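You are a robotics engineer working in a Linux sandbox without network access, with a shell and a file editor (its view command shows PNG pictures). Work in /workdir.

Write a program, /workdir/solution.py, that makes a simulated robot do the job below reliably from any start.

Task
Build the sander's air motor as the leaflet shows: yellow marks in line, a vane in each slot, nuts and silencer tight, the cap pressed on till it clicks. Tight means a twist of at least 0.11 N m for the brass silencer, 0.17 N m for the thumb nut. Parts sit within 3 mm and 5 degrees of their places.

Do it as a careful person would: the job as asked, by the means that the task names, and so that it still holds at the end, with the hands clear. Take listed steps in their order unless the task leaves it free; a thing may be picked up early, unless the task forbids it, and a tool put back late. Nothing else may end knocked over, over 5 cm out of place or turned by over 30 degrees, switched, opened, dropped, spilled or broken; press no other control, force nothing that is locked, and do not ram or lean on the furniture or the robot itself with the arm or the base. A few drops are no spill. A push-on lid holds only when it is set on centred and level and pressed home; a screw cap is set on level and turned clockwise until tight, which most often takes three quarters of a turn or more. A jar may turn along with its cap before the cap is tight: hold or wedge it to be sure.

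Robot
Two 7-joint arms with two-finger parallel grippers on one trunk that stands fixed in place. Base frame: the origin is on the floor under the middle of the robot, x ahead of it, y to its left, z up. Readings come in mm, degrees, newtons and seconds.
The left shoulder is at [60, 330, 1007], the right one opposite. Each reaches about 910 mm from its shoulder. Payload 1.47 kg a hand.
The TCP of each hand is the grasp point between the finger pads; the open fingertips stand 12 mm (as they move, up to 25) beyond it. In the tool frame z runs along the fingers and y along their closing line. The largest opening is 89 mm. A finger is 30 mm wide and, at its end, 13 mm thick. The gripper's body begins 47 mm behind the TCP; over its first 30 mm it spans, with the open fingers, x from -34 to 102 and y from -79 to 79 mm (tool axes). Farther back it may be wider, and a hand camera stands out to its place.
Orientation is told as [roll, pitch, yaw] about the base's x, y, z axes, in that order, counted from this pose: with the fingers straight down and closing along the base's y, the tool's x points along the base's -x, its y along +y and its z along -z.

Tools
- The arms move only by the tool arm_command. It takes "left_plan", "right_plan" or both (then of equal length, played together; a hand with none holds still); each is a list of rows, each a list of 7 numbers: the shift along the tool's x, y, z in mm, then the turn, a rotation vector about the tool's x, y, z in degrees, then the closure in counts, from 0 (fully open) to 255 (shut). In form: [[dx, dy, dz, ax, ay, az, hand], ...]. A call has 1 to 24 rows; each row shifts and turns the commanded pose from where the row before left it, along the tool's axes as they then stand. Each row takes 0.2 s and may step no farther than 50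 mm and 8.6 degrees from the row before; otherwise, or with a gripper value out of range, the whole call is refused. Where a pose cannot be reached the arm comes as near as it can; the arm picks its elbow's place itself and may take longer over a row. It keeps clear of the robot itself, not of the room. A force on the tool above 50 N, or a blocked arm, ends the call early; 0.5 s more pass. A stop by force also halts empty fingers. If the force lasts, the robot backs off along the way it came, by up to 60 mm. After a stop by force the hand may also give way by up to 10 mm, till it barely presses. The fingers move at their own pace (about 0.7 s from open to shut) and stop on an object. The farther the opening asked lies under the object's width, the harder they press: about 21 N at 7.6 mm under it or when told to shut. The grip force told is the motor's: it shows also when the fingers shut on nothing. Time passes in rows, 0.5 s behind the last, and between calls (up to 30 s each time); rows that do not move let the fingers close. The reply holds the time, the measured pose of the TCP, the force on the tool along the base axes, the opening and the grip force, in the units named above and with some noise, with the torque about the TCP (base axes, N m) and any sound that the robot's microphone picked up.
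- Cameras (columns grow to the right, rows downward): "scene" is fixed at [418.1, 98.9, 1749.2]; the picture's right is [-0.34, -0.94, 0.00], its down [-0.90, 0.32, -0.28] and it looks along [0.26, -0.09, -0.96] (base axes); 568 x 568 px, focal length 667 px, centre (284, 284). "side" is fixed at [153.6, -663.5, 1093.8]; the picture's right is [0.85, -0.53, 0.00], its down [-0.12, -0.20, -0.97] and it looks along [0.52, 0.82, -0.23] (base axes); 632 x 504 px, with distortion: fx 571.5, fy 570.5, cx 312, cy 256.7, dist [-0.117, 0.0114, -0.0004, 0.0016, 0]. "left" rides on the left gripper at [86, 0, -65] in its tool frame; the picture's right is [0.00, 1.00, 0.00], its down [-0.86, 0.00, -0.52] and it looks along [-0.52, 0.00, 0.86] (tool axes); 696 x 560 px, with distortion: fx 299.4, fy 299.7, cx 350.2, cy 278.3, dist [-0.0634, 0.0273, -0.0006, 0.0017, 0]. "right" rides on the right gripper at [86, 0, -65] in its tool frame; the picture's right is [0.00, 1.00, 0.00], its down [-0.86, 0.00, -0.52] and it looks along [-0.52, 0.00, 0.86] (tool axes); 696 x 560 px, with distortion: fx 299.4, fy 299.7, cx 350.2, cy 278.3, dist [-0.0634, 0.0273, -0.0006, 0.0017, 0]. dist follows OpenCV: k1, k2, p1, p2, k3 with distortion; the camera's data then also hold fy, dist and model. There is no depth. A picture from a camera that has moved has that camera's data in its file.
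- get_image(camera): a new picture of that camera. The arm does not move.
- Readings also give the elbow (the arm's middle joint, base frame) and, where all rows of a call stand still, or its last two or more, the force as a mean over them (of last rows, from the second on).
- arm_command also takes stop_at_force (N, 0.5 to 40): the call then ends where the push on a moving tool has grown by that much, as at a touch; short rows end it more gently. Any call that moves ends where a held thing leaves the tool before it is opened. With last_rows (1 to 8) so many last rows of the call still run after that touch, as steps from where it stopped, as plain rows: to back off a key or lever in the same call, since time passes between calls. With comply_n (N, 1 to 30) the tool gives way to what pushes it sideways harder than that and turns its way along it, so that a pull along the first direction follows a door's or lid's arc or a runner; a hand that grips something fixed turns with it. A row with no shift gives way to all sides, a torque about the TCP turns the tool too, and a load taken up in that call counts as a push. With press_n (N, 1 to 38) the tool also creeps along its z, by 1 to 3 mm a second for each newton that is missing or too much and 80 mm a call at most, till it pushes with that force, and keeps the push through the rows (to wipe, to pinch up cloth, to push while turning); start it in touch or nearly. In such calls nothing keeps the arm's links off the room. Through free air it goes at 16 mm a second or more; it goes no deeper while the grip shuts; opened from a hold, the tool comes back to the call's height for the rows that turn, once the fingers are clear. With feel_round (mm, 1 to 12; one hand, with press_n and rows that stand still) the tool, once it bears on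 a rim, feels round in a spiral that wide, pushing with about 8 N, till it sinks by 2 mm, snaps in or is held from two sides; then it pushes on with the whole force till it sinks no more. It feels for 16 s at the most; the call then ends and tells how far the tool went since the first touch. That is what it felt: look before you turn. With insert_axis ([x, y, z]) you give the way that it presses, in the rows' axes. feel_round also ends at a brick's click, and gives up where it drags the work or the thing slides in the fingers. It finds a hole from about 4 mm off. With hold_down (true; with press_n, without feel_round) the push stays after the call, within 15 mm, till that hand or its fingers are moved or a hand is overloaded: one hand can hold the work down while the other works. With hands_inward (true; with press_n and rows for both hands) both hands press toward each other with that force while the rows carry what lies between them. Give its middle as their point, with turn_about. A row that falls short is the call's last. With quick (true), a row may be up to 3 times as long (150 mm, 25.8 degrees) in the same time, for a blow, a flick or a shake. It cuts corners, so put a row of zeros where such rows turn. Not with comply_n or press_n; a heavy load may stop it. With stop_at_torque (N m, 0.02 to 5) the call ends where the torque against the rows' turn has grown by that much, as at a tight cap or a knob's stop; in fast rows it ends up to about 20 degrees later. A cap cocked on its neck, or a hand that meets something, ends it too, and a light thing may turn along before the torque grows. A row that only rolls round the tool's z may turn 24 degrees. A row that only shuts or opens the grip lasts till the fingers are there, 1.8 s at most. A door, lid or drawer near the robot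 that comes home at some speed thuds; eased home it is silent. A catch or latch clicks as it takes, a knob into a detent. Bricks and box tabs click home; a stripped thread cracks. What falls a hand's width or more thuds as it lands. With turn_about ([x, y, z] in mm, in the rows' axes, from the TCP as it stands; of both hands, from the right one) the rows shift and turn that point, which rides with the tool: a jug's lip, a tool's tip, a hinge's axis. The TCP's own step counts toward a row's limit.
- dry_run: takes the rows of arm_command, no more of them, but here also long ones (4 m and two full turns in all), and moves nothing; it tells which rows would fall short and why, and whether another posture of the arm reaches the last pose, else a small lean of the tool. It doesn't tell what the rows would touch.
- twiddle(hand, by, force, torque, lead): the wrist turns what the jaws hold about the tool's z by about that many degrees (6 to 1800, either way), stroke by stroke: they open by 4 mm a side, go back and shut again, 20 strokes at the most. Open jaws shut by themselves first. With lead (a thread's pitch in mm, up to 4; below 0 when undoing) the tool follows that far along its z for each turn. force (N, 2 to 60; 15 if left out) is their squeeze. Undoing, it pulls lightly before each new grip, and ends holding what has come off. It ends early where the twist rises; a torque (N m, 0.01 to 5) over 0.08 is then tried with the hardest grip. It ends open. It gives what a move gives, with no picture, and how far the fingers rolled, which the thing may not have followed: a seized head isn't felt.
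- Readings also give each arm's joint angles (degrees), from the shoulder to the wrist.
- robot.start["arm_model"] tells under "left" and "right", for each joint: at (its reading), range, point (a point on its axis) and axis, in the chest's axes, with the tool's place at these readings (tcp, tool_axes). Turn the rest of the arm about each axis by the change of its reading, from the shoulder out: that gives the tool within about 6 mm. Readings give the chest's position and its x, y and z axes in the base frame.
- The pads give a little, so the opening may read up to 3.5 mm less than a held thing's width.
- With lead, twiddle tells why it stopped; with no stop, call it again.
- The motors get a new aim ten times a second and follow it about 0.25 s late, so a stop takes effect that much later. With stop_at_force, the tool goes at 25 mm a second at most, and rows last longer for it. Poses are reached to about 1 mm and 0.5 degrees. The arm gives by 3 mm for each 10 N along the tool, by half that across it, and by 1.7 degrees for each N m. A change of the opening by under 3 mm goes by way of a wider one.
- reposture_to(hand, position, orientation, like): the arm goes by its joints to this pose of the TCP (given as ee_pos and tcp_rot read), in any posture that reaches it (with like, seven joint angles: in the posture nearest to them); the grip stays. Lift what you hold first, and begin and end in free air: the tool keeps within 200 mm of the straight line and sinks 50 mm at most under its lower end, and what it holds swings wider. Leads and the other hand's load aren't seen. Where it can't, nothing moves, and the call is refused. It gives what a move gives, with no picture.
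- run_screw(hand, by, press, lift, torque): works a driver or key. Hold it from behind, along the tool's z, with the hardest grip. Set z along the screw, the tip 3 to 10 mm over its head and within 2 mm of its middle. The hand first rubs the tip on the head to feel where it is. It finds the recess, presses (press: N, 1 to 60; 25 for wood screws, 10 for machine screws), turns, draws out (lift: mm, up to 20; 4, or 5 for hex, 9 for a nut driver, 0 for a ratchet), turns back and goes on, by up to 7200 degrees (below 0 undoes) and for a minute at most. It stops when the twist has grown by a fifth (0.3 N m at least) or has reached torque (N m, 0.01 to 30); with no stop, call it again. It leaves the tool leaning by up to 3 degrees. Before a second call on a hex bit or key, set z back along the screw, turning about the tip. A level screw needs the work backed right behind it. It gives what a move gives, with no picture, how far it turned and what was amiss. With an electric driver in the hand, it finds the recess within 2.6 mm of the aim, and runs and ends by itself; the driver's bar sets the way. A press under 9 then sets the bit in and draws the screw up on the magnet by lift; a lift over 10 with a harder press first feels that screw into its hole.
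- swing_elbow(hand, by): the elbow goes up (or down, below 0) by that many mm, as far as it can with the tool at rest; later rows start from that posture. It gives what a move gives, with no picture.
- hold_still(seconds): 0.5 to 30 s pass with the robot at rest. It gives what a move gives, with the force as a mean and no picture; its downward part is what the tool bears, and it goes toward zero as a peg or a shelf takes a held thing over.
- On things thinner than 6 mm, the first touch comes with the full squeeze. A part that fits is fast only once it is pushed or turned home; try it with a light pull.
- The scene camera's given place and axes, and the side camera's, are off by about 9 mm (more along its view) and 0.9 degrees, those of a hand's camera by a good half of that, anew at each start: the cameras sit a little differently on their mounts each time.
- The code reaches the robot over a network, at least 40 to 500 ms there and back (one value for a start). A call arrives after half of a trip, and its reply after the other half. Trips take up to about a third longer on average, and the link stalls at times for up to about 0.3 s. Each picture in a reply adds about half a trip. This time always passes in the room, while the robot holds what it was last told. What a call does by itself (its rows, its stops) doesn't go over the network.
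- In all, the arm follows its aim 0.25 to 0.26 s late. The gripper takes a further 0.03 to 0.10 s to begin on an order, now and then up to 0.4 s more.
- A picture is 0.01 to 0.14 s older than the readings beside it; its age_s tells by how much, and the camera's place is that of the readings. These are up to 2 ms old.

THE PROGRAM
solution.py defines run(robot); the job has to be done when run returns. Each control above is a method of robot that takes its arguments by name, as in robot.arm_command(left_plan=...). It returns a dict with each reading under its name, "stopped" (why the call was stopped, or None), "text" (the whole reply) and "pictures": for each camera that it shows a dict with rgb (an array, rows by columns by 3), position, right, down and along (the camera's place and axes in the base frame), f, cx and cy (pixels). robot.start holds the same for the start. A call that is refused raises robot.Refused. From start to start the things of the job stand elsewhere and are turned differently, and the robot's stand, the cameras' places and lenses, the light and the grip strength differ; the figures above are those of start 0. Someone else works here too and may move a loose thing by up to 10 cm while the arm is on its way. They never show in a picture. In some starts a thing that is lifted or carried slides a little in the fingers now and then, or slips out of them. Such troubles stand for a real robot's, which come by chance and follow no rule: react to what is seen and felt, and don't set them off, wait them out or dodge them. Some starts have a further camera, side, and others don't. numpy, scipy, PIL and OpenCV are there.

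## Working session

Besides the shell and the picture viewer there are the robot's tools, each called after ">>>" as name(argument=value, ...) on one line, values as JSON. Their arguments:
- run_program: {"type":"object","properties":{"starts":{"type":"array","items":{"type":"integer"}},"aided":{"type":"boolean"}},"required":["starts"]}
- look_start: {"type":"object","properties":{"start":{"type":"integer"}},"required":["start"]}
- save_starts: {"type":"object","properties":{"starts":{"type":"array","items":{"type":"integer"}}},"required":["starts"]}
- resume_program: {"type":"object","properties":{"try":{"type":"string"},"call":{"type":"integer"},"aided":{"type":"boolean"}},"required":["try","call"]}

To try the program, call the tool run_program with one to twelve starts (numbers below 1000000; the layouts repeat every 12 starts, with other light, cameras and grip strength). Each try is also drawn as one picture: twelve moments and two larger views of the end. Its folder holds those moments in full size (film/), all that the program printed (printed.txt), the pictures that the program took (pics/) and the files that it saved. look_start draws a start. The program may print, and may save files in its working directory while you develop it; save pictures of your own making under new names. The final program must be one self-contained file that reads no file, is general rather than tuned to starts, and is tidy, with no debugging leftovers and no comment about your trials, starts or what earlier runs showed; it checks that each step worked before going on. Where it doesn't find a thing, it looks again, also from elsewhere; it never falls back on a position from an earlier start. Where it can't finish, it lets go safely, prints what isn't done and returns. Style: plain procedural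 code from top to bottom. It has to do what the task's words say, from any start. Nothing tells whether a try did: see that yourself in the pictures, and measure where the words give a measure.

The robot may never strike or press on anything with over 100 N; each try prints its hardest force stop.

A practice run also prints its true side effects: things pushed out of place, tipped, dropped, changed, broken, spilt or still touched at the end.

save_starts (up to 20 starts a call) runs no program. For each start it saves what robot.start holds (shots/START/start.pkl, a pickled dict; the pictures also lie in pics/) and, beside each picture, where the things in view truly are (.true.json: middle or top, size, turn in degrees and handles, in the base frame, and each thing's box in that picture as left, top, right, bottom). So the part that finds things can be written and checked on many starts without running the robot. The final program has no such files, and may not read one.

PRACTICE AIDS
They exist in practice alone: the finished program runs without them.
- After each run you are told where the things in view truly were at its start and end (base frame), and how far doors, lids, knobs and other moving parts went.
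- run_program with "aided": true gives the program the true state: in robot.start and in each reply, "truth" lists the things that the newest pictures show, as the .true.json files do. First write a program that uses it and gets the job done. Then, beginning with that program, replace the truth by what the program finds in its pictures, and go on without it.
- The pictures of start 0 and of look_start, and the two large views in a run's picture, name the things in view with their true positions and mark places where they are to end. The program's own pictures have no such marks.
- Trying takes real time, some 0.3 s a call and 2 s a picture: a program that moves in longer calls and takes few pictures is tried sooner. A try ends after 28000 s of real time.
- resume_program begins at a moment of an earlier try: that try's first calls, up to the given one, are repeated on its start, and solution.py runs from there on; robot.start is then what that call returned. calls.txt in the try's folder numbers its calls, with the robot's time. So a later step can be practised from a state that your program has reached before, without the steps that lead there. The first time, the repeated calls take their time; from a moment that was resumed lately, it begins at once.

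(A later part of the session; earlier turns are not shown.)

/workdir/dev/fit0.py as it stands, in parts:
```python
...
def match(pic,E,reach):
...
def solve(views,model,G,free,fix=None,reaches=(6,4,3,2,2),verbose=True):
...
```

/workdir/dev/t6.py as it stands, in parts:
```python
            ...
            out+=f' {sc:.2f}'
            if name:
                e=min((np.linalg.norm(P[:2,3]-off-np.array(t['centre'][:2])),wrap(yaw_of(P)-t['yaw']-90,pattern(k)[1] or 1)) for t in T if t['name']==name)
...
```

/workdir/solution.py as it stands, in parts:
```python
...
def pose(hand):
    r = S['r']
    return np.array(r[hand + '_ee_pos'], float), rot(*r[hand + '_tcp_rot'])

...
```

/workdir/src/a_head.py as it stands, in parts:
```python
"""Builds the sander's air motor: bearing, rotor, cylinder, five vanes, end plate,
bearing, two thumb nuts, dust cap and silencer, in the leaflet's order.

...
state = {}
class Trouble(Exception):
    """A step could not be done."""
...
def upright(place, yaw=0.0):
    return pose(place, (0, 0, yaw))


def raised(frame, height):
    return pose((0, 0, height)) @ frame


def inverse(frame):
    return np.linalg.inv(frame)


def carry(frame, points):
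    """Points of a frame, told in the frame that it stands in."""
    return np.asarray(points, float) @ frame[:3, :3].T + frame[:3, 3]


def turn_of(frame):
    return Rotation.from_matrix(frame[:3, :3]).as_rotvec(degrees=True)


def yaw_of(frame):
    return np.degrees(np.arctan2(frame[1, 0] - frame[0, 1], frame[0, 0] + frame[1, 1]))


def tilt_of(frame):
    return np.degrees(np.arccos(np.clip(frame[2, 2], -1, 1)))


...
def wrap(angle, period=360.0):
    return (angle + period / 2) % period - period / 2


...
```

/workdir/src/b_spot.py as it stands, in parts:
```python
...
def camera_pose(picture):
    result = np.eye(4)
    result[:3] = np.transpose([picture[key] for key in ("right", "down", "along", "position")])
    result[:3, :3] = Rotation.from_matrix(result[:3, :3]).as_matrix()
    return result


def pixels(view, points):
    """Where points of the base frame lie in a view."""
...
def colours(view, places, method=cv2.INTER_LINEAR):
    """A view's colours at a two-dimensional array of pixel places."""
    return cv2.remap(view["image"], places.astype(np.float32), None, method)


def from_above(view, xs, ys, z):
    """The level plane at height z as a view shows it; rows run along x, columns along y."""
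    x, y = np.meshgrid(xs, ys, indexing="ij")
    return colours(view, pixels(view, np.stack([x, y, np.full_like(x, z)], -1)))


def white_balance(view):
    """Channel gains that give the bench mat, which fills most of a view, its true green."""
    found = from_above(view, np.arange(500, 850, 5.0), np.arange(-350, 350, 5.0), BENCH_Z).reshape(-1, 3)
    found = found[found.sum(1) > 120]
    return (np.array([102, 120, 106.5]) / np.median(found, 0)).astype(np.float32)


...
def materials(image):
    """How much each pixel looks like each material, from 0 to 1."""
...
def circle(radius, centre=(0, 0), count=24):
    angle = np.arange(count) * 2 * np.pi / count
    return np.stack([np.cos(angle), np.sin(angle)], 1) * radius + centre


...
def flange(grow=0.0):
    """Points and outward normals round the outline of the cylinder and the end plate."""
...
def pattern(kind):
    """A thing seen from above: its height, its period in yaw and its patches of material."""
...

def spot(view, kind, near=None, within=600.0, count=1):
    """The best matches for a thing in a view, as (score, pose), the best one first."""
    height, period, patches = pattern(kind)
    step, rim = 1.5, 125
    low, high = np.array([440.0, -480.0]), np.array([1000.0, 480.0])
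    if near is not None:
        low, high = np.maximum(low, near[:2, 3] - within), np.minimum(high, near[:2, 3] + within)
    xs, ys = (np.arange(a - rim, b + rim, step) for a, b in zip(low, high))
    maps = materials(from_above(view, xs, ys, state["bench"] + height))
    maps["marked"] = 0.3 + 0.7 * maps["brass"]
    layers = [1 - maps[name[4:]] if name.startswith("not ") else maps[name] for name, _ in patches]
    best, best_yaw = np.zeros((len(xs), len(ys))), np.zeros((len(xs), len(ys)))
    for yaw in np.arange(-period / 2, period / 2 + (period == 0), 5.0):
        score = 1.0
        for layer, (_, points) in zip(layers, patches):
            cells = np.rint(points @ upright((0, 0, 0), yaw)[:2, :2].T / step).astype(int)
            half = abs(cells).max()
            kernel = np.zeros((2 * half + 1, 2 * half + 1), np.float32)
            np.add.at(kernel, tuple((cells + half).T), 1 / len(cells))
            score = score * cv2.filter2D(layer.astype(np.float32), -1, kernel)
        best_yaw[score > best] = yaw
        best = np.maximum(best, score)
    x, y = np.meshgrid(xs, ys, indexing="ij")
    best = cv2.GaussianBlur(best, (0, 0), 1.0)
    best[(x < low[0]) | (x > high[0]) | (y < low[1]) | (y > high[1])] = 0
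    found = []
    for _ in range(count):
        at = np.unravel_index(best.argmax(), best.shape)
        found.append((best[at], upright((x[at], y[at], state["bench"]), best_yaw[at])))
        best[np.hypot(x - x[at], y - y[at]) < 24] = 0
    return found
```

```bash
cd /workdir && export OMP_NUM_THREADS=1; python3 - <<'EOF'
import time,numpy as np,cv2
a=np.random.rand(540,800).astype('f4')
for k in (31,81,151):
    K=np.random.rand(k,k).astype('f4'); t=time.time(); cv2.filter2D(a,-1,K); print(k,time.time()-t)
t=time.time()
for i in range(1000): b=a[3:400:2,5:700:2]+a[1:398:2,7:702:2]
print(time.time()-t)
u=(a*255).astype('u1'); acc=np.zeros((187,320),'u2'); t=time.time()
for i in range(1000): acc+=u[3:190,5:325]
print(time.time()-t)
EOF
python3 - <<'EOF'
s=open('/workdir/src/b_spot.py').read()
a=s.index('def spot(')
s=s[:a]+'''def spot(view, kind, near=None, within=600.0, count=1):
    """The best matches for a thing in a view, as (score, pose), the best one first."""
    height, period, patches = pattern(kind)
    step, rim = 1.5, 80
    low, high = np.array([440.0, -480.0]), np.array([1000.0, 480.0])
    if near is not None:
        low, high = near[:2, 3] - within, near[:2, 3] + within
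    xs, ys = (np.arange(a - rim * step, b + rim * step, step) for a, b in zip(low, high))
    maps = materials(from_above(view, xs, ys, state["bench"] + height))
    maps["marked"] = 0.3 + 0.7 * maps["brass"]
    layers = [1 - maps[name[4:]] if name.startswith("not ") else maps[name] for name, _ in patches]
    layers = [cv2.GaussianBlur(layer, (0, 0), 0.7).ravel() for layer in layers]

    def best_of(rows, columns, yaws):
        scores = np.ones((len(rows), len(yaws)))
        for index, yaw in enumerate(yaws):
            live = np.arange(len(rows))
            for layer, (_, points) in zip(layers, patches):
                cells = np.rint(points @ upright((0, 0, 0), yaw)[:2, :2].T / step).astype(int)
                places = (rows * len(ys) + columns)[live, None] + cells @ (len(ys), 1)
                scores[live, index] *= layer[places].mean(1)
                live = live[scores[live, index] > 0.25]
        return scores.max(1), yaws[scores.argmax(1)]

    stride = 3 if period else 1
    rows, columns = (a.ravel() for a in np.mgrid[rim:len(xs) - rim:stride, rim:len(ys) - rim:stride])
    promise = cv2.blur(layers[0].reshape(len(xs), -1), (25, 25))[rows, columns] + 1e-6
    keep = promise >= min(0.05, promise.max())
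    rows, columns = rows[keep], columns[keep]
    scores, yaws = best_of(rows, columns, np.arange(0, max(period, 1), 7.5))
    scores[scores <= 0.25] = 0
    found = []
    for _ in range(count):
        at = scores.argmax()
        near_rows, near_columns = (a.ravel() for a in np.mgrid[-4:5, -4:5])
        near_rows = np.clip(near_rows + rows[at], rim, len(xs) - rim - 1)
        near_columns = np.clip(near_columns + columns[at], rim, len(ys) - rim - 1)
        fine, fine_yaws = best_of(near_rows, near_columns, yaws[at] + np.arange(-9, 10, 1.5) * (period > 0))
        top = fine >= 0.97 * fine.max()
        place = (xs[near_rows[top]].mean(), ys[near_columns[top]].mean(), state["bench"])
        found.append((fine.max() * (scores[at] > 0), upright(place, wrap(fine_yaws[top].mean(), period or 1))))
        scores[np.hypot(rows - rows[at], columns - columns[at]) * step < 24] = 0
    return sorted(found, key=lambda match: -match[0])

'''
open('/workdir/src/b_spot.py','w').write(s)
EOF
sed -i "s/if name:/if name and any(t['name']==name for t in T):/" dev/t6.py; python3 dev/t6.py 0 1 2 3 4 5 6 7 8 9 10 11
```

```text
31 0.09518098831176758
81 0.09438610076904297
151 0.10813426971435547
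0.22588491439819336
0.01930522918701172Traceback (most recent call last):
  File "/workdir/dev/t6.py", line 11, in <module>
    t0=time.time(); h=spot(v,'housing')[0][1]; off=h[:2,3]-[680,60]; out=f'{s:4d} off {off.round(0)} {yaw_of(h):.0f}'
                      ~~~~^^^^^^^^^^^^^
  File "<string>", line 228, in spot
  File "<string>", line 219, in best_of
IndexError: index 427577 is out of bounds for axis 0 with size 427200
```

```bash
cd /workdir && export OMP_NUM_THREADS=1; sed -i 's/step, rim = 1.5, 80/step, rim = 1.5, 90/' src/b_spot.py; python3 dev/t6.py 0 1 2 3 4 5 6 7 8 9 10 11
```

```text
   0 off [-2. 13.] 1 |beari 0.96 0.95/0.00 |cap 1.00/0.37 |nut 1.00 1.00/0.00 |cylin 0.84/0.00 |plate 1.00/0.55 |housi 0.95/0.37 |vane  1.00/0.62 |rotor 1.00/0.61 5s
   1 off [  2. -16.] -0 |beari 0.96 0.87/0.00 |cap 0.99/0.39 |nut 1.00 0.84/0.00 |cylin 0.75/0.00 |plate 1.00/0.55 |housi 0.96/0.40 |vane  0.97/0.55 |rotor 0.96/0.47 5s
   2 off [9. 2.] -2 |beari 1.00 0.99/0.00 |cap 0.99/0.31 |nut 1.00 1.00/0.00 |cylin 0.75/0.00 |plate 1.00/0.55 |housi 0.92/0.36 |vane  1.00/0.56 |rotor 0.98/0.54 5s
   3 off [-8.  8.] -1 |beari 0.98 0.82/0.00 |cap 0.99/0.37 |nut 1.00 1.00/0.00 |cylin 0.86/0.29 |plate 1.00/0.55 |housi 0.93/0.36 |vane  1.00/0.64 |rotor 0.95/0.51 5s
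   4 off [7. 8.] -0 |beari 0.97 0.96/0.00 |cap 0.99/0.39 |nut 1.00 1.00/0.00 |cylin 0.85/0.00 |plate 1.00/0.58 |housi 0.96/0.37 |vane  0.99/0.55 |rotor 0.99/0.63 6s
   5 off [-8.  3.] -2 |beari 1.00 0.99/0.00 |cap 0.99/0.36 |nut 1.00 1.00/0.00 |cylin 0.76/0.00 |plate 1.00/0.57 |housi 0.94/0.36 |vane  1.00/0.56 |rotor 0.98/0.46 4s
   6 off [-9.  1.] 1 |beari 0.95 0.92/0.00 |cap 0.99/0.39 |nut 1.00 1.00/0.00 |cylin 0.86/0.00 |plate 1.00/0.55 |housi 0.96/0.43 |vane  1.00/0.55 |rotor 0.98/0.48 5s
   7 off [8. 9.] -2 |beari 0.99 0.97/0.00 |cap 0.96/0.34 |nut 1.00 1.00/0.00 |cylin 0.71/0.00 |plate 0.81/0.55 |housi 0.97/0.37 |vane  0.94/0.55 |rotor 0.99/0.51 4s
   8 off [-16.  20.] 0 |beari 0.90 0.83/0.00 |cap 0.99(!11,0)/0.36 |nut 1.00 0.81/0.00 |cylin 0.82/0.27 |plate 0.99/0.58 |housi 0.93/0.40 |vane  1.00/0.54 |rotor 0.98/0.53 4s
   9 off [-9. 14.] -0 |beari 0.98 0.91/0.00 |cap 1.00/0.33 |nut 1.00 1.00/0.00 |cylin 0.73/0.30 |plate 1.00/0.58 |housi 0.96/0.41 |vane  1.00/0.57 |rotor 0.98/0.60 6s
  10 off [-5.  6.] 0 |beari 0.92 0.91/0.00 |cap 0.98/0.40 |nut 1.00 1.00/0.00 |cylin 0.85/0.00 |plate 1.00/0.57 |housi 0.97/0.37 |vane  1.00/0.56 |rotor 0.99/0.49 4s
  11 off [-11.   2.] -1 |beari 0.99 0.95/0.00 |cap 1.00/0.36 |nut 1.00 1.00/0.00 |cylin 0.79/0.00 |plate 1.00/0.55 |housi 0.93/0.35 |vane  1.00/0.56 |rotor 0.97/0.46 5s
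```

```bash
cd /workdir && cat > src/c_fit.py <<'EOF'

# ---------------------------------------------------------------- measuring things by their edges

# An edge sample is a row of twelve numbers: its place, its direction, the way out of the
# thing, and the colour weights that are higher inside than outside (zeros: any contrast).
DARK, BRIGHT, ANY = (-0.33, -0.33, -0.33), (0.33, 0.33, 0.33), (0, 0, 0)
RED, NOT_RED, BRASS = (1, -0.7, -0.3), (-1, 0.7, 0.3), (0.9, 0.1, -1)
BLUE, NOT_GREEN = (-0.4, -0.6, 1), (1.2, -1.4, 0.5)


def samples(places, along, out, colour):
    return np.hstack([np.broadcast_to(part, np.shape(places)) for part in (places, along, out, colour)])


def rim(points, normals, z, colour, eye=None, low=None):
    """A level edge. With an eye, the side facing it is left out or, with low, drawn at that height."""
    edges = samples(np.c_[points, np.full(len(points), z)], np.c_[normals[:, ::-1] * (-1, 1), 0 * points[:, 0]],
                    np.c_[normals, 0 * points[:, 0]], colour)
    if eye is None:
        return edges
    facing = ((eye[:2] - points) * normals).sum(1) > 0
    if low is None:
        return edges[~facing]
    edges[facing, 2] = low
    return edges


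def ring(radius, z, colour, centre=(0, 0), count=32, eye=None, low=None):
    return rim(circle(radius, centre, count), circle(1, count=count), z, colour, eye, low)


def oblong(half, z, colour, centre=(0, 0), corner=0.0, counts=(4, 4), eye=None, low=None):
    points, normals = [], []
    for axis in (0, 1):
        for sign in (1, -1):
            normal = sign * np.eye(2)[axis]
            for s in np.linspace(-1, 1, counts[axis]):
                points.append(normal * half + abs(normal[::-1]) * s * (half[1 - axis] - corner) + centre)
                normals.append(normal)
    return rim(np.array(points), np.array(normals), z, colour, eye, low)


def flanks(bottom, top, colour, eye, count=7):
    """The two outlines of a cone between two (radius, height) pairs."""
    slope = (top[0] - bottom[0]) / (top[1] - bottom[1])
    cosine = (bottom[0] + slope * (eye[2] - bottom[1])) / np.linalg.norm(eye[:2])
    edges = [np.zeros((0, 12))]
    for sign in (1, -1) if abs(cosine) < 0.55 else ():
        angle = np.arctan2(eye[1], eye[0]) + sign * np.arccos(cosine)
        out = np.array([np.cos(angle), np.sin(angle), 0])
        a, b = (out * radius + (0, 0, z) for radius, z in (bottom, top))
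        edges.append(samples(np.linspace(a, b, count), (b - a) / np.linalg.norm(b - a), out, colour))
    return np.vstack(edges)


def moved(frame, edges):
    turn = frame[:3, :3].T
    return np.hstack([carry(frame, edges[:, :3]), edges[:, 3:6] @ turn, edges[:, 6:9] @ turn, edges[:, 9:]])


def sight_at(edges, eye, z):
    """Where the lines of sight to edge samples cross the height z."""
    share = (z - edges[:, 2:3]) / (eye[2] - edges[:, 2:3])
    return edges[:, :2] + (eye[:2] - edges[:, :2]) * share


def outline(kind, eye):
    """The edges of a thing that show from an eye, both in the thing's frame."""
    if kind == "housing":
        base = [oblong((49.35, 107.2), -27.3, BRIGHT, (0, -26), 8, (20, 10), eye, -29.2)]
        base += [ring(2.0, -23.2, DARK, (x, y - 26), 8) for x in (-40.9, 40.9) for y in (-99, 99)]
        base = np.vstack(base)
        base = base[(abs(sight_at(base, eye, 0) - (0, -26)) > (35.5, 87.5)).any(1)]
        parts = [base, oblong((33.8, 85.8), 0, DARK, (0, -26), 12, (24, 12), eye),
                 ring(6.2, 0.2, DARK, (0, PORT_Y), 12),
                 oblong((2.2, 4.2), 0.7, BRASS, (-32, 0), 1, (4, 2), eye)]
    elif kind == "bearing":
        parts = [ring(13.05, 9.9, RED, count=40), ring(9.05, 9.9, NOT_RED)]
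    elif kind == "rotor":
        slot = oblong((6.3, 2.3), 53.3, DARK, (13.65, 0), 1.3, (2, 5))[2:]
        slots = np.vstack([moved(upright((0, 0, 0), 72 * k), slot) for k in range(5)])
        shaft = [np.linalg.norm(sight_at(slots, eye, z), axis=1) for z in (57, 62, 68)]
        parts = [slots[np.min(shaft, 0) > 7], ring(19.95, 53.2, ANY, eye=eye, low=22.3),
                 flanks((19.95, 26), (19.95, 50), ANY, eye)]
    elif kind == "cylinder":
        parts = [rim(*flange(), 31.8, BLUE, eye, 1.0), ring(24.1, 31.9, DARK, (2.7, 0)),
                 oblong((2.9, 4.05), 32.1, BRASS, (-25.3, 0), 1, (3, 3), eye)]
        parts += [ring(4.2, 31.9, DARK, (0, y), 12) for y in STUD_Y]
    elif kind == "plate":
        parts = [rim(*flange(), 10.0, ANY, eye, 0.8), ring(16.7, 14.0, DARK, count=24, eye=eye)]
        parts += [ring(3.2, 10.0, DARK, (0, y), 12) for y in STUD_Y]
    elif kind == "nut":
        parts = [ring(12.0, 17.5, BRASS, eye=eye, low=7.0), ring(3.65, 18.0, DARK, count=12),
                 flanks((12.2, 8), (12.2, 16), BRASS, eye, 5)]
    elif kind == "cap":
        parts = [ring(22.3, 12.8, RED, count=48, eye=eye, low=1.2), flanks((22.4, 2), (22.4, 11), RED, eye, 4)]
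    elif kind == "silencer":
        foot = ring(11.1, 7.5, BRASS, count=24)
        parts = [ring(6.5, 40.6, BRASS, count=20, eye=eye), flanks((8.7, 27), (6.7, 39), BRASS, eye),
                 foot[((eye - foot[:, :3]) * foot[:, 6:9]).sum(1) > 0], flanks((11.3, 9), (11.3, 16), BRASS, eye, 4)]
    else:
        corners = np.array([(5.8, 1.6), (-5.8, 1.6), (-5.8, -1.6), (5.8, -1.6)])
        across = np.array([eye[1], -eye[0]]) / np.linalg.norm(eye[:2])
        parts = [oblong((5.8, 1.6), 31.2, RED, (0, 0), 0.7, (2, 6), eye)]
        for sign in (1, -1):
            corner = corners[(corners @ across * sign).argmax()]
            parts.append(samples(np.linspace([*corner, 14], [*corner, 29], 8), (0, 0, 1), [*across * sign, 0], RED))
    return np.vstack(parts)


def fingertip(opening):
    """How far the fingertips stand beyond the TCP."""
    return np.interp(opening, (0, 8, 19, 33, 47, 61, 75, 89), (24.5, 24.7, 25.3, 24.8, 23.4, 21.0, 17.0, 12.4))


def in_sight(view, points):
    """Which points lie in a view's picture and are not hidden by that hand."""
    places = pixels(view, points)
    shown = ((places > 5) & (places < np.array(view["image"].shape[1::-1]) - 6)).all(1)
    if "tool" in view:
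        to_tool = inverse(view["tool"])
        eye, local = carry(to_tool, view["eye"][:3, 3]), carry(to_tool, points)
        x, y, z = np.moveaxis(eye + (local - eye) * np.linspace(0.3, 1, 30)[:, None, None], -1, 0)
        fingers = (abs(x) < 16) & (abs(abs(y) - view["opening"] / 2 - 9) < 10) & (z < fingertip(view["opening"]) + 1)
        shown &= ~(fingers | (abs(x) < 36) & (z < -45)).any(0)
    return shown


def seen_edges(view, kind, frame):
    """A thing's visible edges in its own frame, with their places and outward normals in the picture."""
    edges = outline(kind, carry(inverse(frame), view["eye"][:3, 3]))
    edges = edges[in_sight(view, carry(frame, edges[:, :3]))]
    at = moved(frame, edges)
    places = pixels(view, at[:, :3])
    normals = (pixels(view, at[:, :3] + 0.05 * at[:, 3:6]) - places)[:, ::-1] * (1, -1)
    normals *= np.sign((normals * (pixels(view, at[:, :3] + 0.05 * at[:, 6:9]) - places)).sum(1))[:, None]
    return edges, places, normals / (np.linalg.norm(normals, axis=1)[:, None] + 1e-12)


def contrast(inside, outside, weights):
    """The step in colour across edge samples, as a share of the brightness there."""
    step = inside - outside
    size = np.where(weights.any(-1), (step * weights).sum(-1), 0.45 * np.linalg.norm(step, axis=-1))
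    return size / (np.maximum(inside, outside).mean(-1) + 40)


def search(view, kind, frame, guesses):
    """Of several poses near a frame, the one whose edges show best."""
    edges, _, normals = seen_edges(view, kind, frame)
    if len(edges) < 8:
        return frame
    soft = dict(view, image=cv2.GaussianBlur(view["image"], (0, 0), 1.0))
    guesses = np.array(guesses)
    places = pixels(view, edges[:, :3] @ guesses[:, :3, :3].transpose(0, 2, 1) + guesses[:, None, :3, 3])
    steps = contrast(colours(soft, places - 1.8 * normals), colours(soft, places + 1.8 * normals), edges[:, 9:])
    return guesses[np.tanh(steps / 0.15).sum(1).argmax()]


def match_edges(view, kind, frame, reach):
    """For each visible edge sample, the best edge within reach pixels across it."""
    edges, places, normals = seen_edges(view, kind, frame)
    if not len(edges):
        return edges[:, :3], places, normals, np.zeros(0, bool)
    offsets = np.arange(-reach - 1, reach + 1.01, 0.25)
    line = places[:, None] + offsets[:, None] * normals[:, None]
    sideways = (normals[:, ::-1] * (1, -1))[:, None]
    profile = sum(colours(view, line + s * sideways, cv2.INTER_CUBIC) for s in (-1, 0, 1)) / 3
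    level = profile.mean((1, 2))[:, None] + 40
    steps = profile[:, :-6] - profile[:, 6:]
    weights = edges[:, None, 9:]
    steps = np.where(weights.any(-1), (steps * weights).sum(-1), 0.45 * np.linalg.norm(steps, axis=-1)) / level
    offsets = offsets[3:-3]
    best = np.clip((steps * np.exp(-0.5 * (offsets / reach) ** 2)).argmax(1), 1, len(offsets) - 2)
    every = np.arange(len(best))
    for _ in range(4):
        best = np.clip(best + np.argmax([steps[every, best + k] for k in (-1, 0, 1)], 0) - 1, 1, len(offsets) - 2)
    before, peak, after = (steps[every, best + k] for k in (-1, 0, 1))
    shift = offsets[best] + 0.25 * np.clip((before - after) / (2 * (before - 2 * peak + after) - 1e-9), -1, 1)
    return edges[:, :3], places + normals * shift[:, None], normals, (peak >= np.maximum(before, after)) & (peak > 0.02)


def misfit(view, frame, matches):
    points, places, normals, good = matches
    return ((pixels(view, carry(frame, points)) - places) * normals).sum(1)[good]


def robust_step(errors_at, values, spread, scale):
    """One outlier-proof Gauss-Newton step; the values are held toward zero by their spread."""
    errors = errors_at(values)
    slopes = np.transpose([(errors_at(values + 1e-3 * unit) - errors) * 1e3 for unit in np.eye(len(values))])
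    pull = 1 / np.asarray(spread, float) ** 2
    step = np.zeros(len(values))
    for _ in range(8):
        weighted = slopes.T / (1 + ((errors + slopes @ step) / scale) ** 2)
        step = -np.linalg.solve(weighted @ slopes + np.diag(pull), weighted @ errors + pull * values)
    return values + step


def fit(view, kind, frame, spread, about=None, start=None, reaches=(5, 3, 2, 1.5)):
    """Refines a thing's pose on its edges. Spread tells how far it may shift along and turn about
    the axes of `about`. Gives the pose and the share of its edges that were found there."""
    about = frame if about is None else about
    rest = inverse(about) @ frame
    change = np.eye(4) if start is None else inverse(about) @ start @ inverse(rest)
    values = np.r_[change[:3, 3], turn_of(change)]

    def placed(v):
        return about @ pose(v[:3], v[3:]) @ rest

    for reach in reaches:
        matches = match_edges(view, kind, placed(values), reach)
        if matches[3].sum() < 8:
            return frame, 0.0
        values = robust_step(lambda v: misfit(view, placed(v), matches), values, spread, max(0.4, reach / 4))
    return placed(values), (abs(misfit(view, placed(values), matches)) < 0.8).sum() / len(matches[3])


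def shifts(frame, reach, step, yaws=(0,)):
    """Poses round a frame in the level plane."""
    spun = [frame @ upright((0, 0, 0), yaw) for yaw in yaws]
    grid = np.arange(-reach, reach + step / 2, step)
    guesses = np.repeat(np.array(spun)[None], len(grid) ** 2, 0)
    guesses[..., :2, 3] += np.array([(x, y) for x in grid for y in grid])[:, None]
    return guesses.reshape(-1, 4, 4)

EOF
cat > src/d_move.py <<'EOF'

# ---------------------------------------------------------------- the arms

ARM_LENGTH = 640.0  # from shoulder to wrist, a little short of stretched


def command(name, **arguments):
    reply = getattr(state["robot"], name)(**arguments)
    if "time" in reply:
        state["reading"] = reply
    return reply


def tool(hand):
    """The measured pose of a hand."""
    result = pose(state["reading"][hand + "_ee_pos"])
    result[:3, :3] = Rotation.from_euler("xyz", state["reading"][hand + "_tcp_rot"], degrees=True).as_matrix()
    return result @ FINGERS_DOWN


def opening(hand):
    return state["reading"][hand + "_grip_width"]


def force(hand):
    return np.array(state["reading"][hand + "_contact_force"], float)


def wrist_offset(hand, frame):
    """From the last joint to the shoulder, in the tool's axes."""
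    return (state["shoulder"][hand] - frame[:3, 3]) @ frame[:3, :3] + (0, 0, 247)


def stretch(hand, frame):
    """The distance from shoulder to wrist that a pose needs."""
    x, y, z = wrist_offset(hand, frame)
    return np.hypot(np.hypot(x, y) - 76, z)


def roll(hand, frame):
    """About how far the last joint stands from its lower end at a pose, from 0 to 360."""
    x, y, _ = wrist_offset(hand, frame)
    return SIDE[hand] * np.degrees(np.arctan2(y, x)) % 360


def bearing_of(hand, frame):
    x, y = frame[:2, 3] - state["shoulder"][hand][:2]
    return np.degrees(np.arctan2(y, x))


def within_reach(hand, frame):
    """The pose, drawn toward the shoulder as far as the arm needs."""
    frame = frame.copy()
    way = state["shoulder"][hand][:2] - frame[:2, 3]
    for _ in range(100):
        if stretch(hand, frame) <= ARM_LENGTH + 4:
            break
        frame[:2, 3] += 2 * way / np.linalg.norm(way)
    return frame


def hand_pose(place, yaw, lean=(0, 0, 0)):
    return pose(place, lean) @ upright((0, 0, 0), yaw) @ FINGERS_DOWN


def yaw_and_lean(frame):
    level = frame @ FINGERS_DOWN
    yaw = yaw_of(level)
    return yaw, turn_of(level @ upright((0, 0, 0), -yaw))


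def line(hand, start, goal, step, turns=0):
    """Poses from start to goal, no farther apart than a row may be."""
    (yaw, lean), (end_yaw, end_lean) = yaw_and_lean(start), yaw_and_lean(goal)
    swing = wrap(end_yaw - yaw) + 360 * turns
    angle = np.hypot(swing, np.linalg.norm(end_lean - lean))
    count = int(np.ceil(max(np.linalg.norm(goal[:3, 3] - start[:3, 3]) / step, angle / 7.8, 1e-6)))
    return [within_reach(hand, hand_pose(start[:3, 3] + s * (goal[:3, 3] - start[:3, 3]), yaw + s * swing,
                                         lean + s * (end_lean - lean))) for s in np.arange(1, count + 1) / count]


def resume_aim(hand):
    """Takes up the commanded pose anew, from the measured one and the arm's give."""
    frame = tool(hand)
    push = force(hand) @ frame[:3, :3]
    state["aim"][hand] = frame @ pose(-push * (0.15, 0.15, 0.3) * (np.linalg.norm(push) > 2.5))


def follow(hand, poses, **options):
    """Plays poses as rows. Tells why that was stopped, or None."""
    for first in range(0, len(poses), 24):
        rows = []
        for frame in poses[first:first + 24]:
            step = inverse(state["aim"][hand]) @ frame
            rows.append([*map(float, step[:3, 3]), *map(float, turn_of(step)), state["closure"][hand]])
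            state["aim"][hand] = frame
        stopped = command("arm_command", **{hand + "_plan": rows}, **options)["stopped"]
        if stopped or "press_n" in options:
            resume_aim(hand)
            return stopped
    if np.linalg.norm(force(hand)) < 2.5:
        miss = inverse(state["aim"][hand]) @ tool(hand)
        share = 1.0 if np.linalg.norm(miss[:3, 3]) > 4 or np.linalg.norm(turn_of(miss)) > 2 else 0.25
        state["aim"][hand] = state["aim"][hand] @ pose(share * miss[:3, 3], share * turn_of(miss))
    return None


def move(hand, goal, step=20.0, **options):
    """A straight move that turns the hand the short way."""
    return follow(hand, line(hand, state["aim"][hand], goal, step), **options)


def settle(hand, goal, tolerance=0.35, tries=6):
    """Nudges the hand until it truly stands at a pose: the joints stick by a millimetre."""
    for _ in range(tries):
        miss = tool(hand)[:3, 3] - goal[:3, 3]
        twist = turn_of(tool(hand) @ inverse(goal))
        if np.linalg.norm(miss[:2]) < tolerance and abs(miss[2]) < 0.9 and np.linalg.norm(twist) < 0.45:
            break
        aim = state["aim"][hand].copy()
        aim[:3, 3] -= 0.7 * miss
        aim[:3, :3] = pose(turn=-0.7 * twist)[:3, :3] @ aim[:3, :3]
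        if move(hand, aim):
            break


def set_fingers(hand, width):
    """Opens or shuts the fingers to a width, and waits for them."""
    state["closure"][hand] = int(np.clip(round((88.9 - width) / 0.35), 0, 255))
    follow(hand, [state["aim"][hand]])


def hand_points(width):
    """Points on the fingers, the gripper's body and its camera, in the tool's frame."""
    tip, half = fingertip(width), width / 2
    levels = [(tip, 15, half, half + 13), (tip - 15, 15, half, half + 15), (tip - 32, 15, half, half + 19),
              (tip - 50, 17, half, half + 30), (-47, 34, 0, half + 36), (-77, 34, 0, 79)]
    points = [(x, sign * y, z) for z, wide, inner, outer in levels for x in np.linspace(-wide, wide, 5)
              for y in np.linspace(inner, outer, 3) for sign in (1, -1)]
    points += [(x, y, z) for x in (50, 70, 86, 104) for y in (-22, 0, 22) for z in (-47, -80)]
    return np.array(points)


def travel(hand, goal, width=None, hanging=0.0):
    """Goes up, across above everything on the bench, and down to a pose. Hanging tells how far
    a held part reaches under the hand."""
    if width is not None:
        state["closure"][hand] = int(np.clip(round((88.9 - width) / 0.35), 0, 255))
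    goal = within_reach(hand, goal)
    for _ in range(3):
        start = state["aim"][hand]
        swing = (SIDE[hand] * (roll(hand, goal) - 180 - state["reading"][hand + "_joint angles"][6])
                 + wrap(bearing_of(hand, goal) - bearing_of(hand, start)))
        turns = round((swing - wrap(yaw_and_lean(goal)[0] - yaw_and_lean(start)[0])) / 360)
        ends = []
        for frame in (start, goal):
            lowest = carry(frame, hand_points(20))[:, 2].min() - hanging
            ends.append(within_reach(hand, raised(frame, max(0, state["bench"] + 122 - lowest))))
        poses = line(hand, start, ends[0], 22) + line(hand, *ends, 40, turns) + line(hand, ends[1], goal, 22)
        stopped = follow(hand, poses)
        miss = inverse(goal) @ tool(hand)
        if np.linalg.norm(miss[:3, 3]) < 5 and np.linalg.norm(turn_of(miss)) < 2.5 or stopped:
            return stopped
        resume_aim(hand)
    return "the arm fell short"


def park(hand):
    """Takes a hand out of the other one's way and out of the overhead camera's."""
    goal = hand_pose((400, SIDE[hand] * 470, 1000), SIDE[hand] * 120)
    if gap(state["aim"][hand], goal) > 20:
        travel(hand, goal)


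# ---------------------------------------------------------------- the cameras

def make_view(camera, picture):
    view = dict(picture, eye=camera_pose(picture), image=picture["rgb"] * state["gains"][camera])
    if camera in HANDS:
        view["tool"] = view["eye"] @ inverse(state["told mount"][camera])
        view["opening"] = opening(camera)
    view["eye"] = view["eye"] @ state["mount error"][camera]
    return view


def look(camera):
    return make_view(camera, command("get_image", camera=camera)["pictures"][camera])


def begin(robot):
    start = robot.start
    state.update(robot=robot, reading=start, bench=BENCH_Z, gains={}, housing={}, things={}, fitted=[],
                 closure={hand: 0 for hand in HANDS})
    state["mount error"] = {camera: np.eye(4) for camera in start["pictures"]}
    state["aim"] = {hand: tool(hand) for hand in HANDS}
    state["told mount"] = {hand: inverse(tool(hand)) @ camera_pose(start["pictures"][hand]) for hand in HANDS}
    state["shoulder"] = {hand: np.add(start["chest position"], start["arm_model"][hand]["point"][0]) for hand in HANDS}
    for camera, picture in start["pictures"].items():
        view = dict(picture, eye=camera_pose(picture), image=picture["rgb"].astype(np.float32))
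        state["gains"][camera] = white_balance(view)


def calibrate(hand, guess):
    """Looks at the fixed housing from all sides, to find it and to find how this hand's camera sits."""
    park(OTHER[hand])
    middle = carry(guess, (0, -26, 0))
    ahead = bearing_of(hand, pose(middle))
    views, matches = [], []
    for turned, tilt in ((300, 8), (230, 22), (160, 8), (90, 20), (25, 12)):
        lean = tilt * np.array([np.sin(np.radians(ahead)), -np.cos(np.radians(ahead)), 0])
        goal = hand_pose(middle + (0, 0, 105), ahead + SIDE[hand] * turned, lean)
        goal[:3, 3] -= 25 * goal[:3, 0] + 30 * goal[:3, 2] * (1, 1, 0)
        travel(hand, goal, 89)
        view = look(hand)
        rough = search(view, "housing", guess, shifts(guess, 36, 2.0, (-2, 0, 2)))
        guesses = np.vstack([shifts(raised(rough, z), 12, 1.5) for z in range(-18, 19, 3)])
        found, share = fit(view, "housing", search(view, "housing", rough, guesses), (5, 5, 5, 1, 1, 3), reaches=(7, 5, 3, 2))
        print("cal", hand, found[:3, 3].round(1), round(share, 2))
        if share > 0.5:
            views.append(view)
            matches.append(match_edges(view, "housing", found, 2))
    if len(views) < 3:
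        raise Trouble("the housing could not be measured")

    def mounted(view, v):
        return dict(view, eye=view["eye"] @ pose(v[:3], v[3:6]))

    def housing(v):
        return guess @ pose(v[6:9], v[9:])

    def errors(v):
        return np.concatenate([misfit(mounted(view, v), housing(v), m) for view, m in zip(views, matches)])

    values = np.zeros(12)
    for scale in (30, 5, 1, 0.5, 0.4, 0.4):
        if scale < 0.5:
            matches = [match_edges(mounted(view, values), "housing", housing(values), 2) for view in views]
        values = robust_step(errors, values, (10, 10, 10, 1, 1, 1, 30, 30, 10, 0.02, 0.02, 5), scale)
    print("calibrated", hand, values.round(2), housing(values)[:3, 3].round(2), np.median(abs(errors(values))).round(3))
    if np.median(abs(errors(values))) > 0.6:
        raise Trouble(f"the {hand} hand's camera could not be calibrated")
    state["mount error"][hand] = state["mount error"][hand] @ pose(values[:3], values[3:6])
    state["housing"][hand] = upright(housing(values)[:3, 3], yaw_of(housing(values)))

EOF
cat > dev/wrap.py <<'EOF'

# ---- dev wrapper
import pickle, os, time as _time
np.set_printoptions(precision=2, suppress=True, linewidth=200)
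_command, _look, _log = command, look, dict(n=0, t0=_time.time())
def command(name, **a):
    r = _command(name, **a); _log['n'] += 1
    if 'time' in r:
        h = a.get('hand') or ('left' if 'left_plan' in a else 'right' if 'right_plan' in a else _log.get('h', 'left')); _log['h'] = h
        o = {k: v for k, v in a.items() if not k.endswith('plan')}
        extra = [k + ':' + str(v) for k, v in r.items() if not k.startswith(('left', 'right', 'chest')) and k not in ('text', 'time', 'pictures', 'truth', 'stopped')]
        with open('trace.txt', 'a') as f:
            print(_log['n'], r['time'], name[:7], h[0], len(a.get(h + '_plan', [])), o or '', r[h + '_ee_pos'], r[h + '_tcp_rot'], 'F', r[h + '_contact_force'], 'T', r[h + '_wrist_torque'], 'w', r[h + '_grip_width'], r[h + '_gripper_force'], 'J7', r[h + '_joint angles'][6], r['stopped'] or '', *extra, file=f)
    return r
def look(camera):
    v = _look(camera)
    pickle.dump({k: x for k, x in v.items() if k != 'image'} | dict(gains=state['gains'][camera], truth=None), open(f"v{_log['n']:04d}.pkl", 'wb'))
    return v
def save(tag):
    pickle.dump(({k: v for k, v in state.items() if k != 'robot'}, _log['n']), open(f'state_{tag}.pkl', 'wb'))
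    print('SAVED', tag, 'call', _log['n'], 'sim', state['reading']['time'], 'real', round(_time.time() - _log['t0']))
def restore(robot, path):
    s, n = pickle.load(open(path, 'rb')); state.update(s); state['robot'] = robot; _log['n'] = n
    if 'time' in robot.start: state['reading'] = robot.start
EOF
cat > dev/build.sh <<'EOF'
#!/bin/bash
cd /workdir && cat src/[a-y]_*.py dev/wrap.py $1 > solution.py && python3 -m py_compile solution.py
EOF
chmod +x dev/build.sh
cat > dev/e1.py <<'EOF'
def run(robot):
    begin(robot)
    v = make_view('scene', robot.start['pictures']['scene'])
    guess = raised(spot(v, 'housing')[0][1], HOUSING_HEIGHT)
    calibrate('right', guess)
    calibrate('left', state['housing']['right'])
    save('cal')
EOF
dev/build.sh dev/e1.py
```

```text
(no output)
```

>>> run_program(starts=[0])

```text
start 0: the program ran to its end; ended at 54 s after 23 calls; force stops 0; side effects: none; picture: runs/006_start0/film.png
truly, at the start (base frame, mm): ball bearing middle [556.0, 184.0, 745.0], turned -111.0 degrees; ball bearing middle [570.0, 269.0, 745.0], turned -127.0 degrees; slotted rotor middle [847.0, 190.0, 784.0], turned -95.0 degrees; motor cylinder middle [684.0, 273.0, 756.0], turned -123.0 degrees; rotor vane middle [545.0, -54.0, 764.0], turned 12.0 degrees; rotor vane middle [553.0, -91.0, 764.0], turned 12.0 degrees; rotor vane middle [561.0, -128.0, 764.0], turned 12.0 degrees; rotor vane middle [569.0, -165.0, 764.0], turned 12.0 degrees; rotor vane middle [577.0, -203.0, 764.0], turned 12.0 degrees; end plate middle [675.0, -140.0, 748.0], turned -101.0 degrees; thumb nut middle [824.0, -53.0, 749.0], turned -101.0 degrees; thumb nut middle [780.0, -192.0, 749.0], turned -123.0 degrees; dust cap middle [724.0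, -268.0, 747.0], turned -59.0 degrees; brass silencer middle [842.0, 131.0, 786.0], turned -95.0 degrees; vane block middle [561.0, -128.0, 750.0], turned -78.0 degrees
truly, at the end (base frame, mm): ball bearing middle [556.0, 184.0, 745.0], turned -111.0 degrees; ball bearing middle [570.0, 269.0, 745.0], turned -127.0 degrees; slotted rotor middle [847.0, 190.0, 784.0], turned -95.0 degrees; motor cylinder middle [684.0, 273.0, 756.0], turned -123.0 degrees; rotor vane middle [545.0, -54.0, 764.0], turned 12.0 degrees; rotor vane middle [553.0, -91.0, 764.0], turned 12.0 degrees; rotor vane middle [561.0, -128.0, 764.0], turned 12.0 degrees; rotor vane middle [569.0, -165.0, 764.0], turned 12.0 degrees; rotor vane middle [577.0, -203.0, 764.0], turned 12.0 degrees; end plate middle [675.0, -140.0, 748.0], turned -101.0 degrees; thumb nut middle [824.0, -53.0, 749.0], turned -101.0 degrees; thumb nut middle [780.0, -192.0, 749.0], turned -123.0 degrees; dust cap middle [724.0, -268.0, 747.0], turned -59.0 degrees; brass silencer middle [842.0, 131.0, 786.0], turned -95.0 degrees; rotor block middle [845.0, 164.0, 756.0], turned -95.0 degrees; vane block middle [561.0, -128.0, 750.0], turned -78.0 degrees
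cal right [672.9  61.7 779.4] 0.98
cal right [675.3  54.3 777.7] 0.98
cal right [684.   54.1 780.3] 1.0
cal right [686.1  61.7 782.1] 0.93
cal right [680.8  67.4 780.9] 0.93
calibrated right [ -7.38  -1.46   1.62   0.53   0.26  -0.66   1.39 -12.55  -0.69  -0.     0.    -0.62] [680.06  60.22 777.31] 0.133
cal left [682.5  54.6 766.2] 0.98
cal left [679.4  54.3 765.8] 0.98
cal left [676.   61.2 765. ] 0.98
cal left [683.2  63.  765.5] 0.98
cal left [686.   60.4 766.6] 0.89
calibrated left [ -1.56   1.58 -12.2   -0.07  -0.08   0.16  -0.91  -0.46  -0.32  -0.     0.    -0.07] [679.15  59.75 776.99] 0.13
SAVED cal call 23 sim 53.4 real 78
```

```bash
cd /workdir
cat > src/e_grasp.py <<'EOF'

# ---------------------------------------------------------------- choosing a grasp

# For each part: its width between the pads, the height on it that the pads reach down to,
# and the lowest that a fingertip's corner may come.
GRIPS = {
    "bearing": (32.0, 4.0, 2.0), "rotor": (40.0, 33.0, 27.0), "cylinder": (58.7, 12.0, 6.0),
    "vane": (3.6, 23.0, 18.0), "plate": (58.7, 2.5, 1.8), "nut": (24.4, 7.5, 3.0),
    "cap": (44.8, 4.0, 2.5), "silencer": (22.5, 10.5, 9.5),
}

# The room that things take: centre, half sizes of a core, rounding round it, and height.
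BULK = {
    "bearing": [((0, 0), (0, 0), 16, 10)], "nut": [((0, 0), (0, 0), 12.5, 18)], "cap": [((0, 0), (0, 0), 22.5, 14)],
    "rotor": [((0, 0), (0, 0), 20, 53.5), ((0, 0), (0, 0), 6, 68)],
    "silencer": [((0, 0), (0, 0), 12, 18), ((0, 0), (0, 0), 9, 42)],
    "vane": [((0, 0), (6, 2), 0, 31)],
    "cylinder": [((0, 0), (0, 0), 29.5, 32), ((0, 0), (0, 22), 20, 32), ((0, 0), (0, 45), 10, 32)],
    "plate": [((0, 0), (0, 0), 29.5, 10), ((0, 0), (0, 22), 20, 10), ((0, 0), (0, 45), 10, 10), ((0, 0), (0, 0), 19.5, 15)],
    "vane block": [((0, 0), (24, 100), 0, 20)], "rotor block": [((0, 0), (32, 60), 0, 32)],
    "housing": [((0, -26), (34, 86), 0, 0), ((0, -26), (49.5, 107.5), 0, -27)]
               + [((0, y), (0, 0), 3, STUD_TOP) for y in STUD_Y]
               + [((x, y - 26), (0, 0), 4.5, -23) for x in (-41, 41) for y in (-99, 99)],
}


def kind_of(name):
    return name.rstrip(" 12345")


def clearance(frames, width, without=()):
    """For each of some hand poses, its least distance from the things on the bench."""
    frames = np.array(frames).reshape(-1, 4, 4)
    points = hand_points(width) @ frames[:, :3, :3].transpose(0, 2, 1) + frames[:, None, :3, 3]
    least = np.full(len(frames), 30.0)
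    for name, frame in state["things"].items():
        if name in without or np.linalg.norm(frames[:, :2, 3] - frame[:2, 3], axis=1).min() > 250:
            continue
        local = carry(inverse(frame), points)
        for centre, half, rounding, height in BULK[kind_of(name)]:
            beside = np.linalg.norm(np.maximum(abs(local[..., :2] - centre) - half, 0), axis=-1) - rounding
            least = np.minimum(least, np.maximum(beside, local[..., 2] - height).min(1))
    return np.minimum(least, (points[..., 2] - state["bench"]).min(1) + 10)


def grip_pose(kind, yaw, tilt, offset=0.0):
    """The hand's pose in a part's frame. The hand leans about the closing line only, so that the
    pads lie flat on the part; the part then sits nearer to the fingertips' lower corner."""
    width, reach_down, lowest = GRIPS[kind]
    aside = np.clip(0.45 * tilt, -8, 8) + offset
    drop = 15 * abs(np.sin(np.radians(tilt))) - aside * np.sin(np.radians(tilt))
    tip = upright((0, 0, max(reach_down, lowest + drop)), yaw) @ FINGERS_DOWN @ pose(turn=(0, tilt, 0))
    return tip @ pose((aside, 0, -fingertip(width)))


def strain(hand, frame):
    """How awkward a pose is for an arm; infinite where it cannot be held or left upward."""
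    length = max(stretch(hand, frame), stretch(hand, raised(frame, 20)))
    margin = 180 - abs(roll(hand, frame) - 180)
    if length > ARM_LENGTH or margin < 10:
        return np.inf
    return 0.5 * max(0, length - 622) + 0.3 * max(0, 30 - margin)


def best_grasp(hand, name, targets, yaws, tilts=range(-40, 45, 5), offsets=(0,)):
    """The easiest way to take a part and to put it at one of the targets, as
    (cost, grip, target); the cost is infinite where there is none."""
    kind, part = kind_of(name), state["things"][name]
    width = GRIPS[kind][0]
    options = []
    for yaw in yaws:
        for tilt in tilts:
            for offset in offsets:
                grip = grip_pose(kind, yaw, tilt, offset)
                cost = strain(hand, part @ grip) + 0.6 * abs(tilt)
                if np.isfinite(cost):
                    options.append((cost, grip))
    if options:
        room = clearance([part @ grip for _, grip in options], width + 14, [name])
        options = [(cost + 2 * max(0, 8 - free), grip) for (cost, grip), free in zip(options, room) if free > 1]
    best = (np.inf, None, None)
    for cost, grip in sorted(options, key=lambda option: option[0]):
        if cost >= best[0]:
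            break
        totals = np.array([cost + strain(hand, target @ grip) for target in targets])
        usable = np.flatnonzero(totals < best[0])
        if len(usable):
            room = clearance([targets[k] @ grip for k in usable], width + 8, [name])
            totals = np.where(room > 0.5, totals[usable] + 2 * np.maximum(0, 5 - room), np.inf)
            if totals.min() < best[0]:
                best = (totals.min(), grip, targets[usable[totals.argmin()]])
    return best


# ---------------------------------------------------------------- knowing where things are

LOOSE = {"bearing": 2, "rotor block": 1, "cylinder": 1, "vane block": 1, "plate": 1, "nut": 2, "cap": 1}
GOOD_SCORE = {"bearing": 0.5, "cap": 0.6, "nut": 0.5, "cylinder": 0.45, "plate": 0.68, "housing": 0.65,
              "vane block": 0.72, "rotor block": 0.72}


def note(name, frame):
    """Records where a thing is, and with a block where the parts in it are."""
    state["things"][name] = frame
    if name == "rotor block":
        contents = {"rotor": pose((0, 26, 10)), "silencer": pose((0, -34, 25))}
    elif name == "vane block":
        contents = {f"vane {k + 1}": pose((0, (2 - k) * VANE_PITCH, 8)) for k in range(5)}
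    else:
        contents = {}
    for part, place in contents.items():
        if part not in state["taken"]:
            state["things"][part] = frame @ place


def survey(view):
    """Finds the loose things in an overhead view."""
    for kind, count in LOOSE.items():
        found = [frame for score, frame in spot(view, kind, count=count) if score > GOOD_SCORE[kind]]
        for k, frame in enumerate(found):
            note(f"{kind} {k + 1}" if count > 1 else kind, frame)


def measure(view, kind, guess, reach=9.0):
    """A resting part's exact pose near a guess, and the share of its edges seen there."""
    yaws = {"rotor": np.arange(0, 72, 4), "cylinder": np.arange(-8, 9, 2), "plate": np.arange(-8, 9, 2),
            "vane": (-4, 0, 4)}.get(kind, (0,))
    rough = search(view, kind, guess, shifts(guess, reach, 1.0, yaws))
    return fit(view, kind, rough, (3, 3, 0.03, 0.01, 0.01, 4 if len(yaws) > 1 else 0.01))


def measure_held(view, kind, held):
    """A held part's pose in the hand near an expected one, and the share of its edges seen there."""
    pads = view["tool"] @ pose((0, 0, fingertip(view["opening"]) - 4))
    expected = view["tool"] @ held
    rest = inverse(pads) @ expected
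    guesses = [pads @ pose((x, 0, z), (0, pitch, 0)) @ rest
               for pitch in (-8, 0, 8) for x in np.arange(-6, 7.0) for z in np.arange(-4, 9.0)]
    rough = search(view, kind, expected, guesses)
    found, share = fit(view, kind, expected, (2, 0.5, 1.5, 0.7, 3, 2), pads, rough)
    return inverse(view["tool"]) @ found, share

EOF
sed -i 's/things={}, fitted=\[\],/things={}, taken=set(),/' src/d_move.py
cat > dev/e2.py <<'EOF'
def show(tag, T):
    print(tag, T[:3, 3].round(2), turn_of(T).round(2))

def spun(frame, step=15):
    return [frame @ upright((0, 0, 0), a) for a in range(0, 360, step)]

def pick(hand, name, targets, yaws, **k):
    kind = kind_of(name); width = GRIPS[kind][0]
    park(OTHER[hand])
    cost, grip, target = best_grasp(hand, name, targets, yaws, **k)
    travel(hand, raised(state['things'][name] @ grip, 45), min(89, width + 30))
    part, share = measure(look(hand), kind, state['things'][name])
    show(name + ' seen %.2f' % share, part)
    state['things'][name] = part
    cost, grip, target = best_grasp(hand, name, targets, yaws, **k)
    print('cost', cost, 'tilt', tilt_of(part @ grip @ FINGERS_DOWN), 'roll', roll(hand, part @ grip), roll(hand, target @ grip))
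    if np.linalg.norm(turn_of(inverse(tool(hand)) @ part @ grip)) > 30:
        travel(hand, raised(part @ grip, 45))
    move(hand, raised(part @ grip, 45))
    state['closure'][hand] = int((88.9 - width - 14) / .35)
    move(hand, raised(part @ grip, 20))
    move(hand, part @ grip, 5, stop_at_force=6)
    settle(hand, part @ grip, 0.6)
    set_fingers(hand, 0)
    held = inverse(tool(hand)) @ part
    show('held0', held)
    h, share = measure_held(look(hand), kind, held); show(' at grasp %.2f' % share, inverse(held) @ h)
    move(hand, raised(state['aim'][hand], 28), 7)
    h, share = measure_held(look(hand), kind, held); show(' lifted %.2f' % share, inverse(held) @ h)
    state['taken'].add(name); del state['things'][name]
    return held, target

def hover(hand, kind, held, target, entry, hanging):
    travel(hand, raised(target @ inverse(held), entry + 6), hanging=hanging)
    h, share = measure_held(look(hand), kind, held); show(' hover %.2f' % share, inverse(held) @ h)
    return h

def lower(hand, held, target, entry, end, force=5):
    move(hand, raised(target @ inverse(held), entry + 1.5))
    settle(hand, raised(target @ inverse(held), entry + 1.5))
    show(' before', inverse(target) @ tool(hand) @ held)
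    s = move(hand, raised(state['aim'][hand], end - entry - 1.5), 1.5, stop_at_force=force)
    show(' after ' + str(s)[:20], inverse(target) @ tool(hand) @ held)
    return s

def release(hand, kind):
    set_fingers(hand, GRIPS[kind][0] + 9)
    move(hand, raised(state['aim'][hand], 30), 10)

def press(hand, place, yaw, newtons, depth=4):
    goal = hand_pose(place + [0, 0, 24.5], yaw)
    state['closure'][hand] = 255
    move(hand, raised(goal, 25))
    move(hand, raised(goal, 8))
    s = move(hand, raised(goal, -depth), 1.5, stop_at_force=4); print(' touch', tool(hand)[2, 3] - goal[2, 3], s)
    follow(hand, [state['aim'][hand]] * 10, press_n=newtons); print(' pressed', tool(hand)[2, 3] - goal[2, 3], force(hand))
    move(hand, raised(goal, 30), 10)

def start_up(robot, path):
    restore(robot, path); state.setdefault('taken', set())
EOF
cat > dev/e3.py <<'EOF'
def run(robot):
    start_up(robot, '/workdir/runs/006_start0/state_cal.pkl')
    for h in HANDS: state['housing'][h][2, 3] += 0.7
    park('left')
    v = look('scene')
    H = state['housing']['left']
    state['mount error']['scene'] = inverse(v['eye']) @ pose(np.r_[(H[:2, 3] - spot(v, 'housing')[0][1][:2, 3]), 0]) @ v['eye']
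    v['eye'] = v['eye'] @ state['mount error']['scene']
    state['things']['housing'] = H
    survey(v)
    for k, T in state['things'].items(): show(k, T)
    save('survey')
    seat = H @ pose((0, 0, -10))
    held, target = pick('left', 'bearing 1', spun(raised(seat, 7)), range(0, 360, 15))
    target = raised(target, -7)
    h = hover('left', 'bearing', held, target, 10, 5)
    lower('left', held, target, 10, 6.7)
    release('left', 'bearing')
    look('left')
    press('left', H[:3, 3], yaw_and_lean(tool('left'))[0], 15)
    p, share = measure(look('left'), 'bearing', seat); show('bearing %.2f' % share, inverse(seat) @ p)
    save('bearing')
    seat = H @ pose((0, 0, -21.8))
    held, target = pick('left', 'rotor', spun(seat), range(0, 360, 10))
    h = hover('left', 'rotor', held, target, 22, 35)
    save('rotorhover')
    lower('left', held, target, 22, -1)
    release('left', 'rotor')
    state['things']['rotor'] = target
    p, share = measure(look('left'), 'rotor', target); show('rotor %.2f' % share, inverse(target) @ p)
    save('rotor')
    held, target = pick('left', 'cylinder', [H], (0, 180, -10, 10, 170, 190))
    h = hover('left', 'cylinder', held, target, 52, 15)
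    save('cylhover')
    lower('left', held, target, 52, -1)
    release('left', 'cylinder')
    state['things']['cylinder'] = target
    p, share = measure(look('left'), 'cylinder', target); show('cyl %.2f' % share, inverse(target) @ p)
    save('cyl')
EOF
cat dev/e2.py dev/e3.py > /tmp/e.py; dev/build.sh /tmp/e.py
```

```text
(no output)
```

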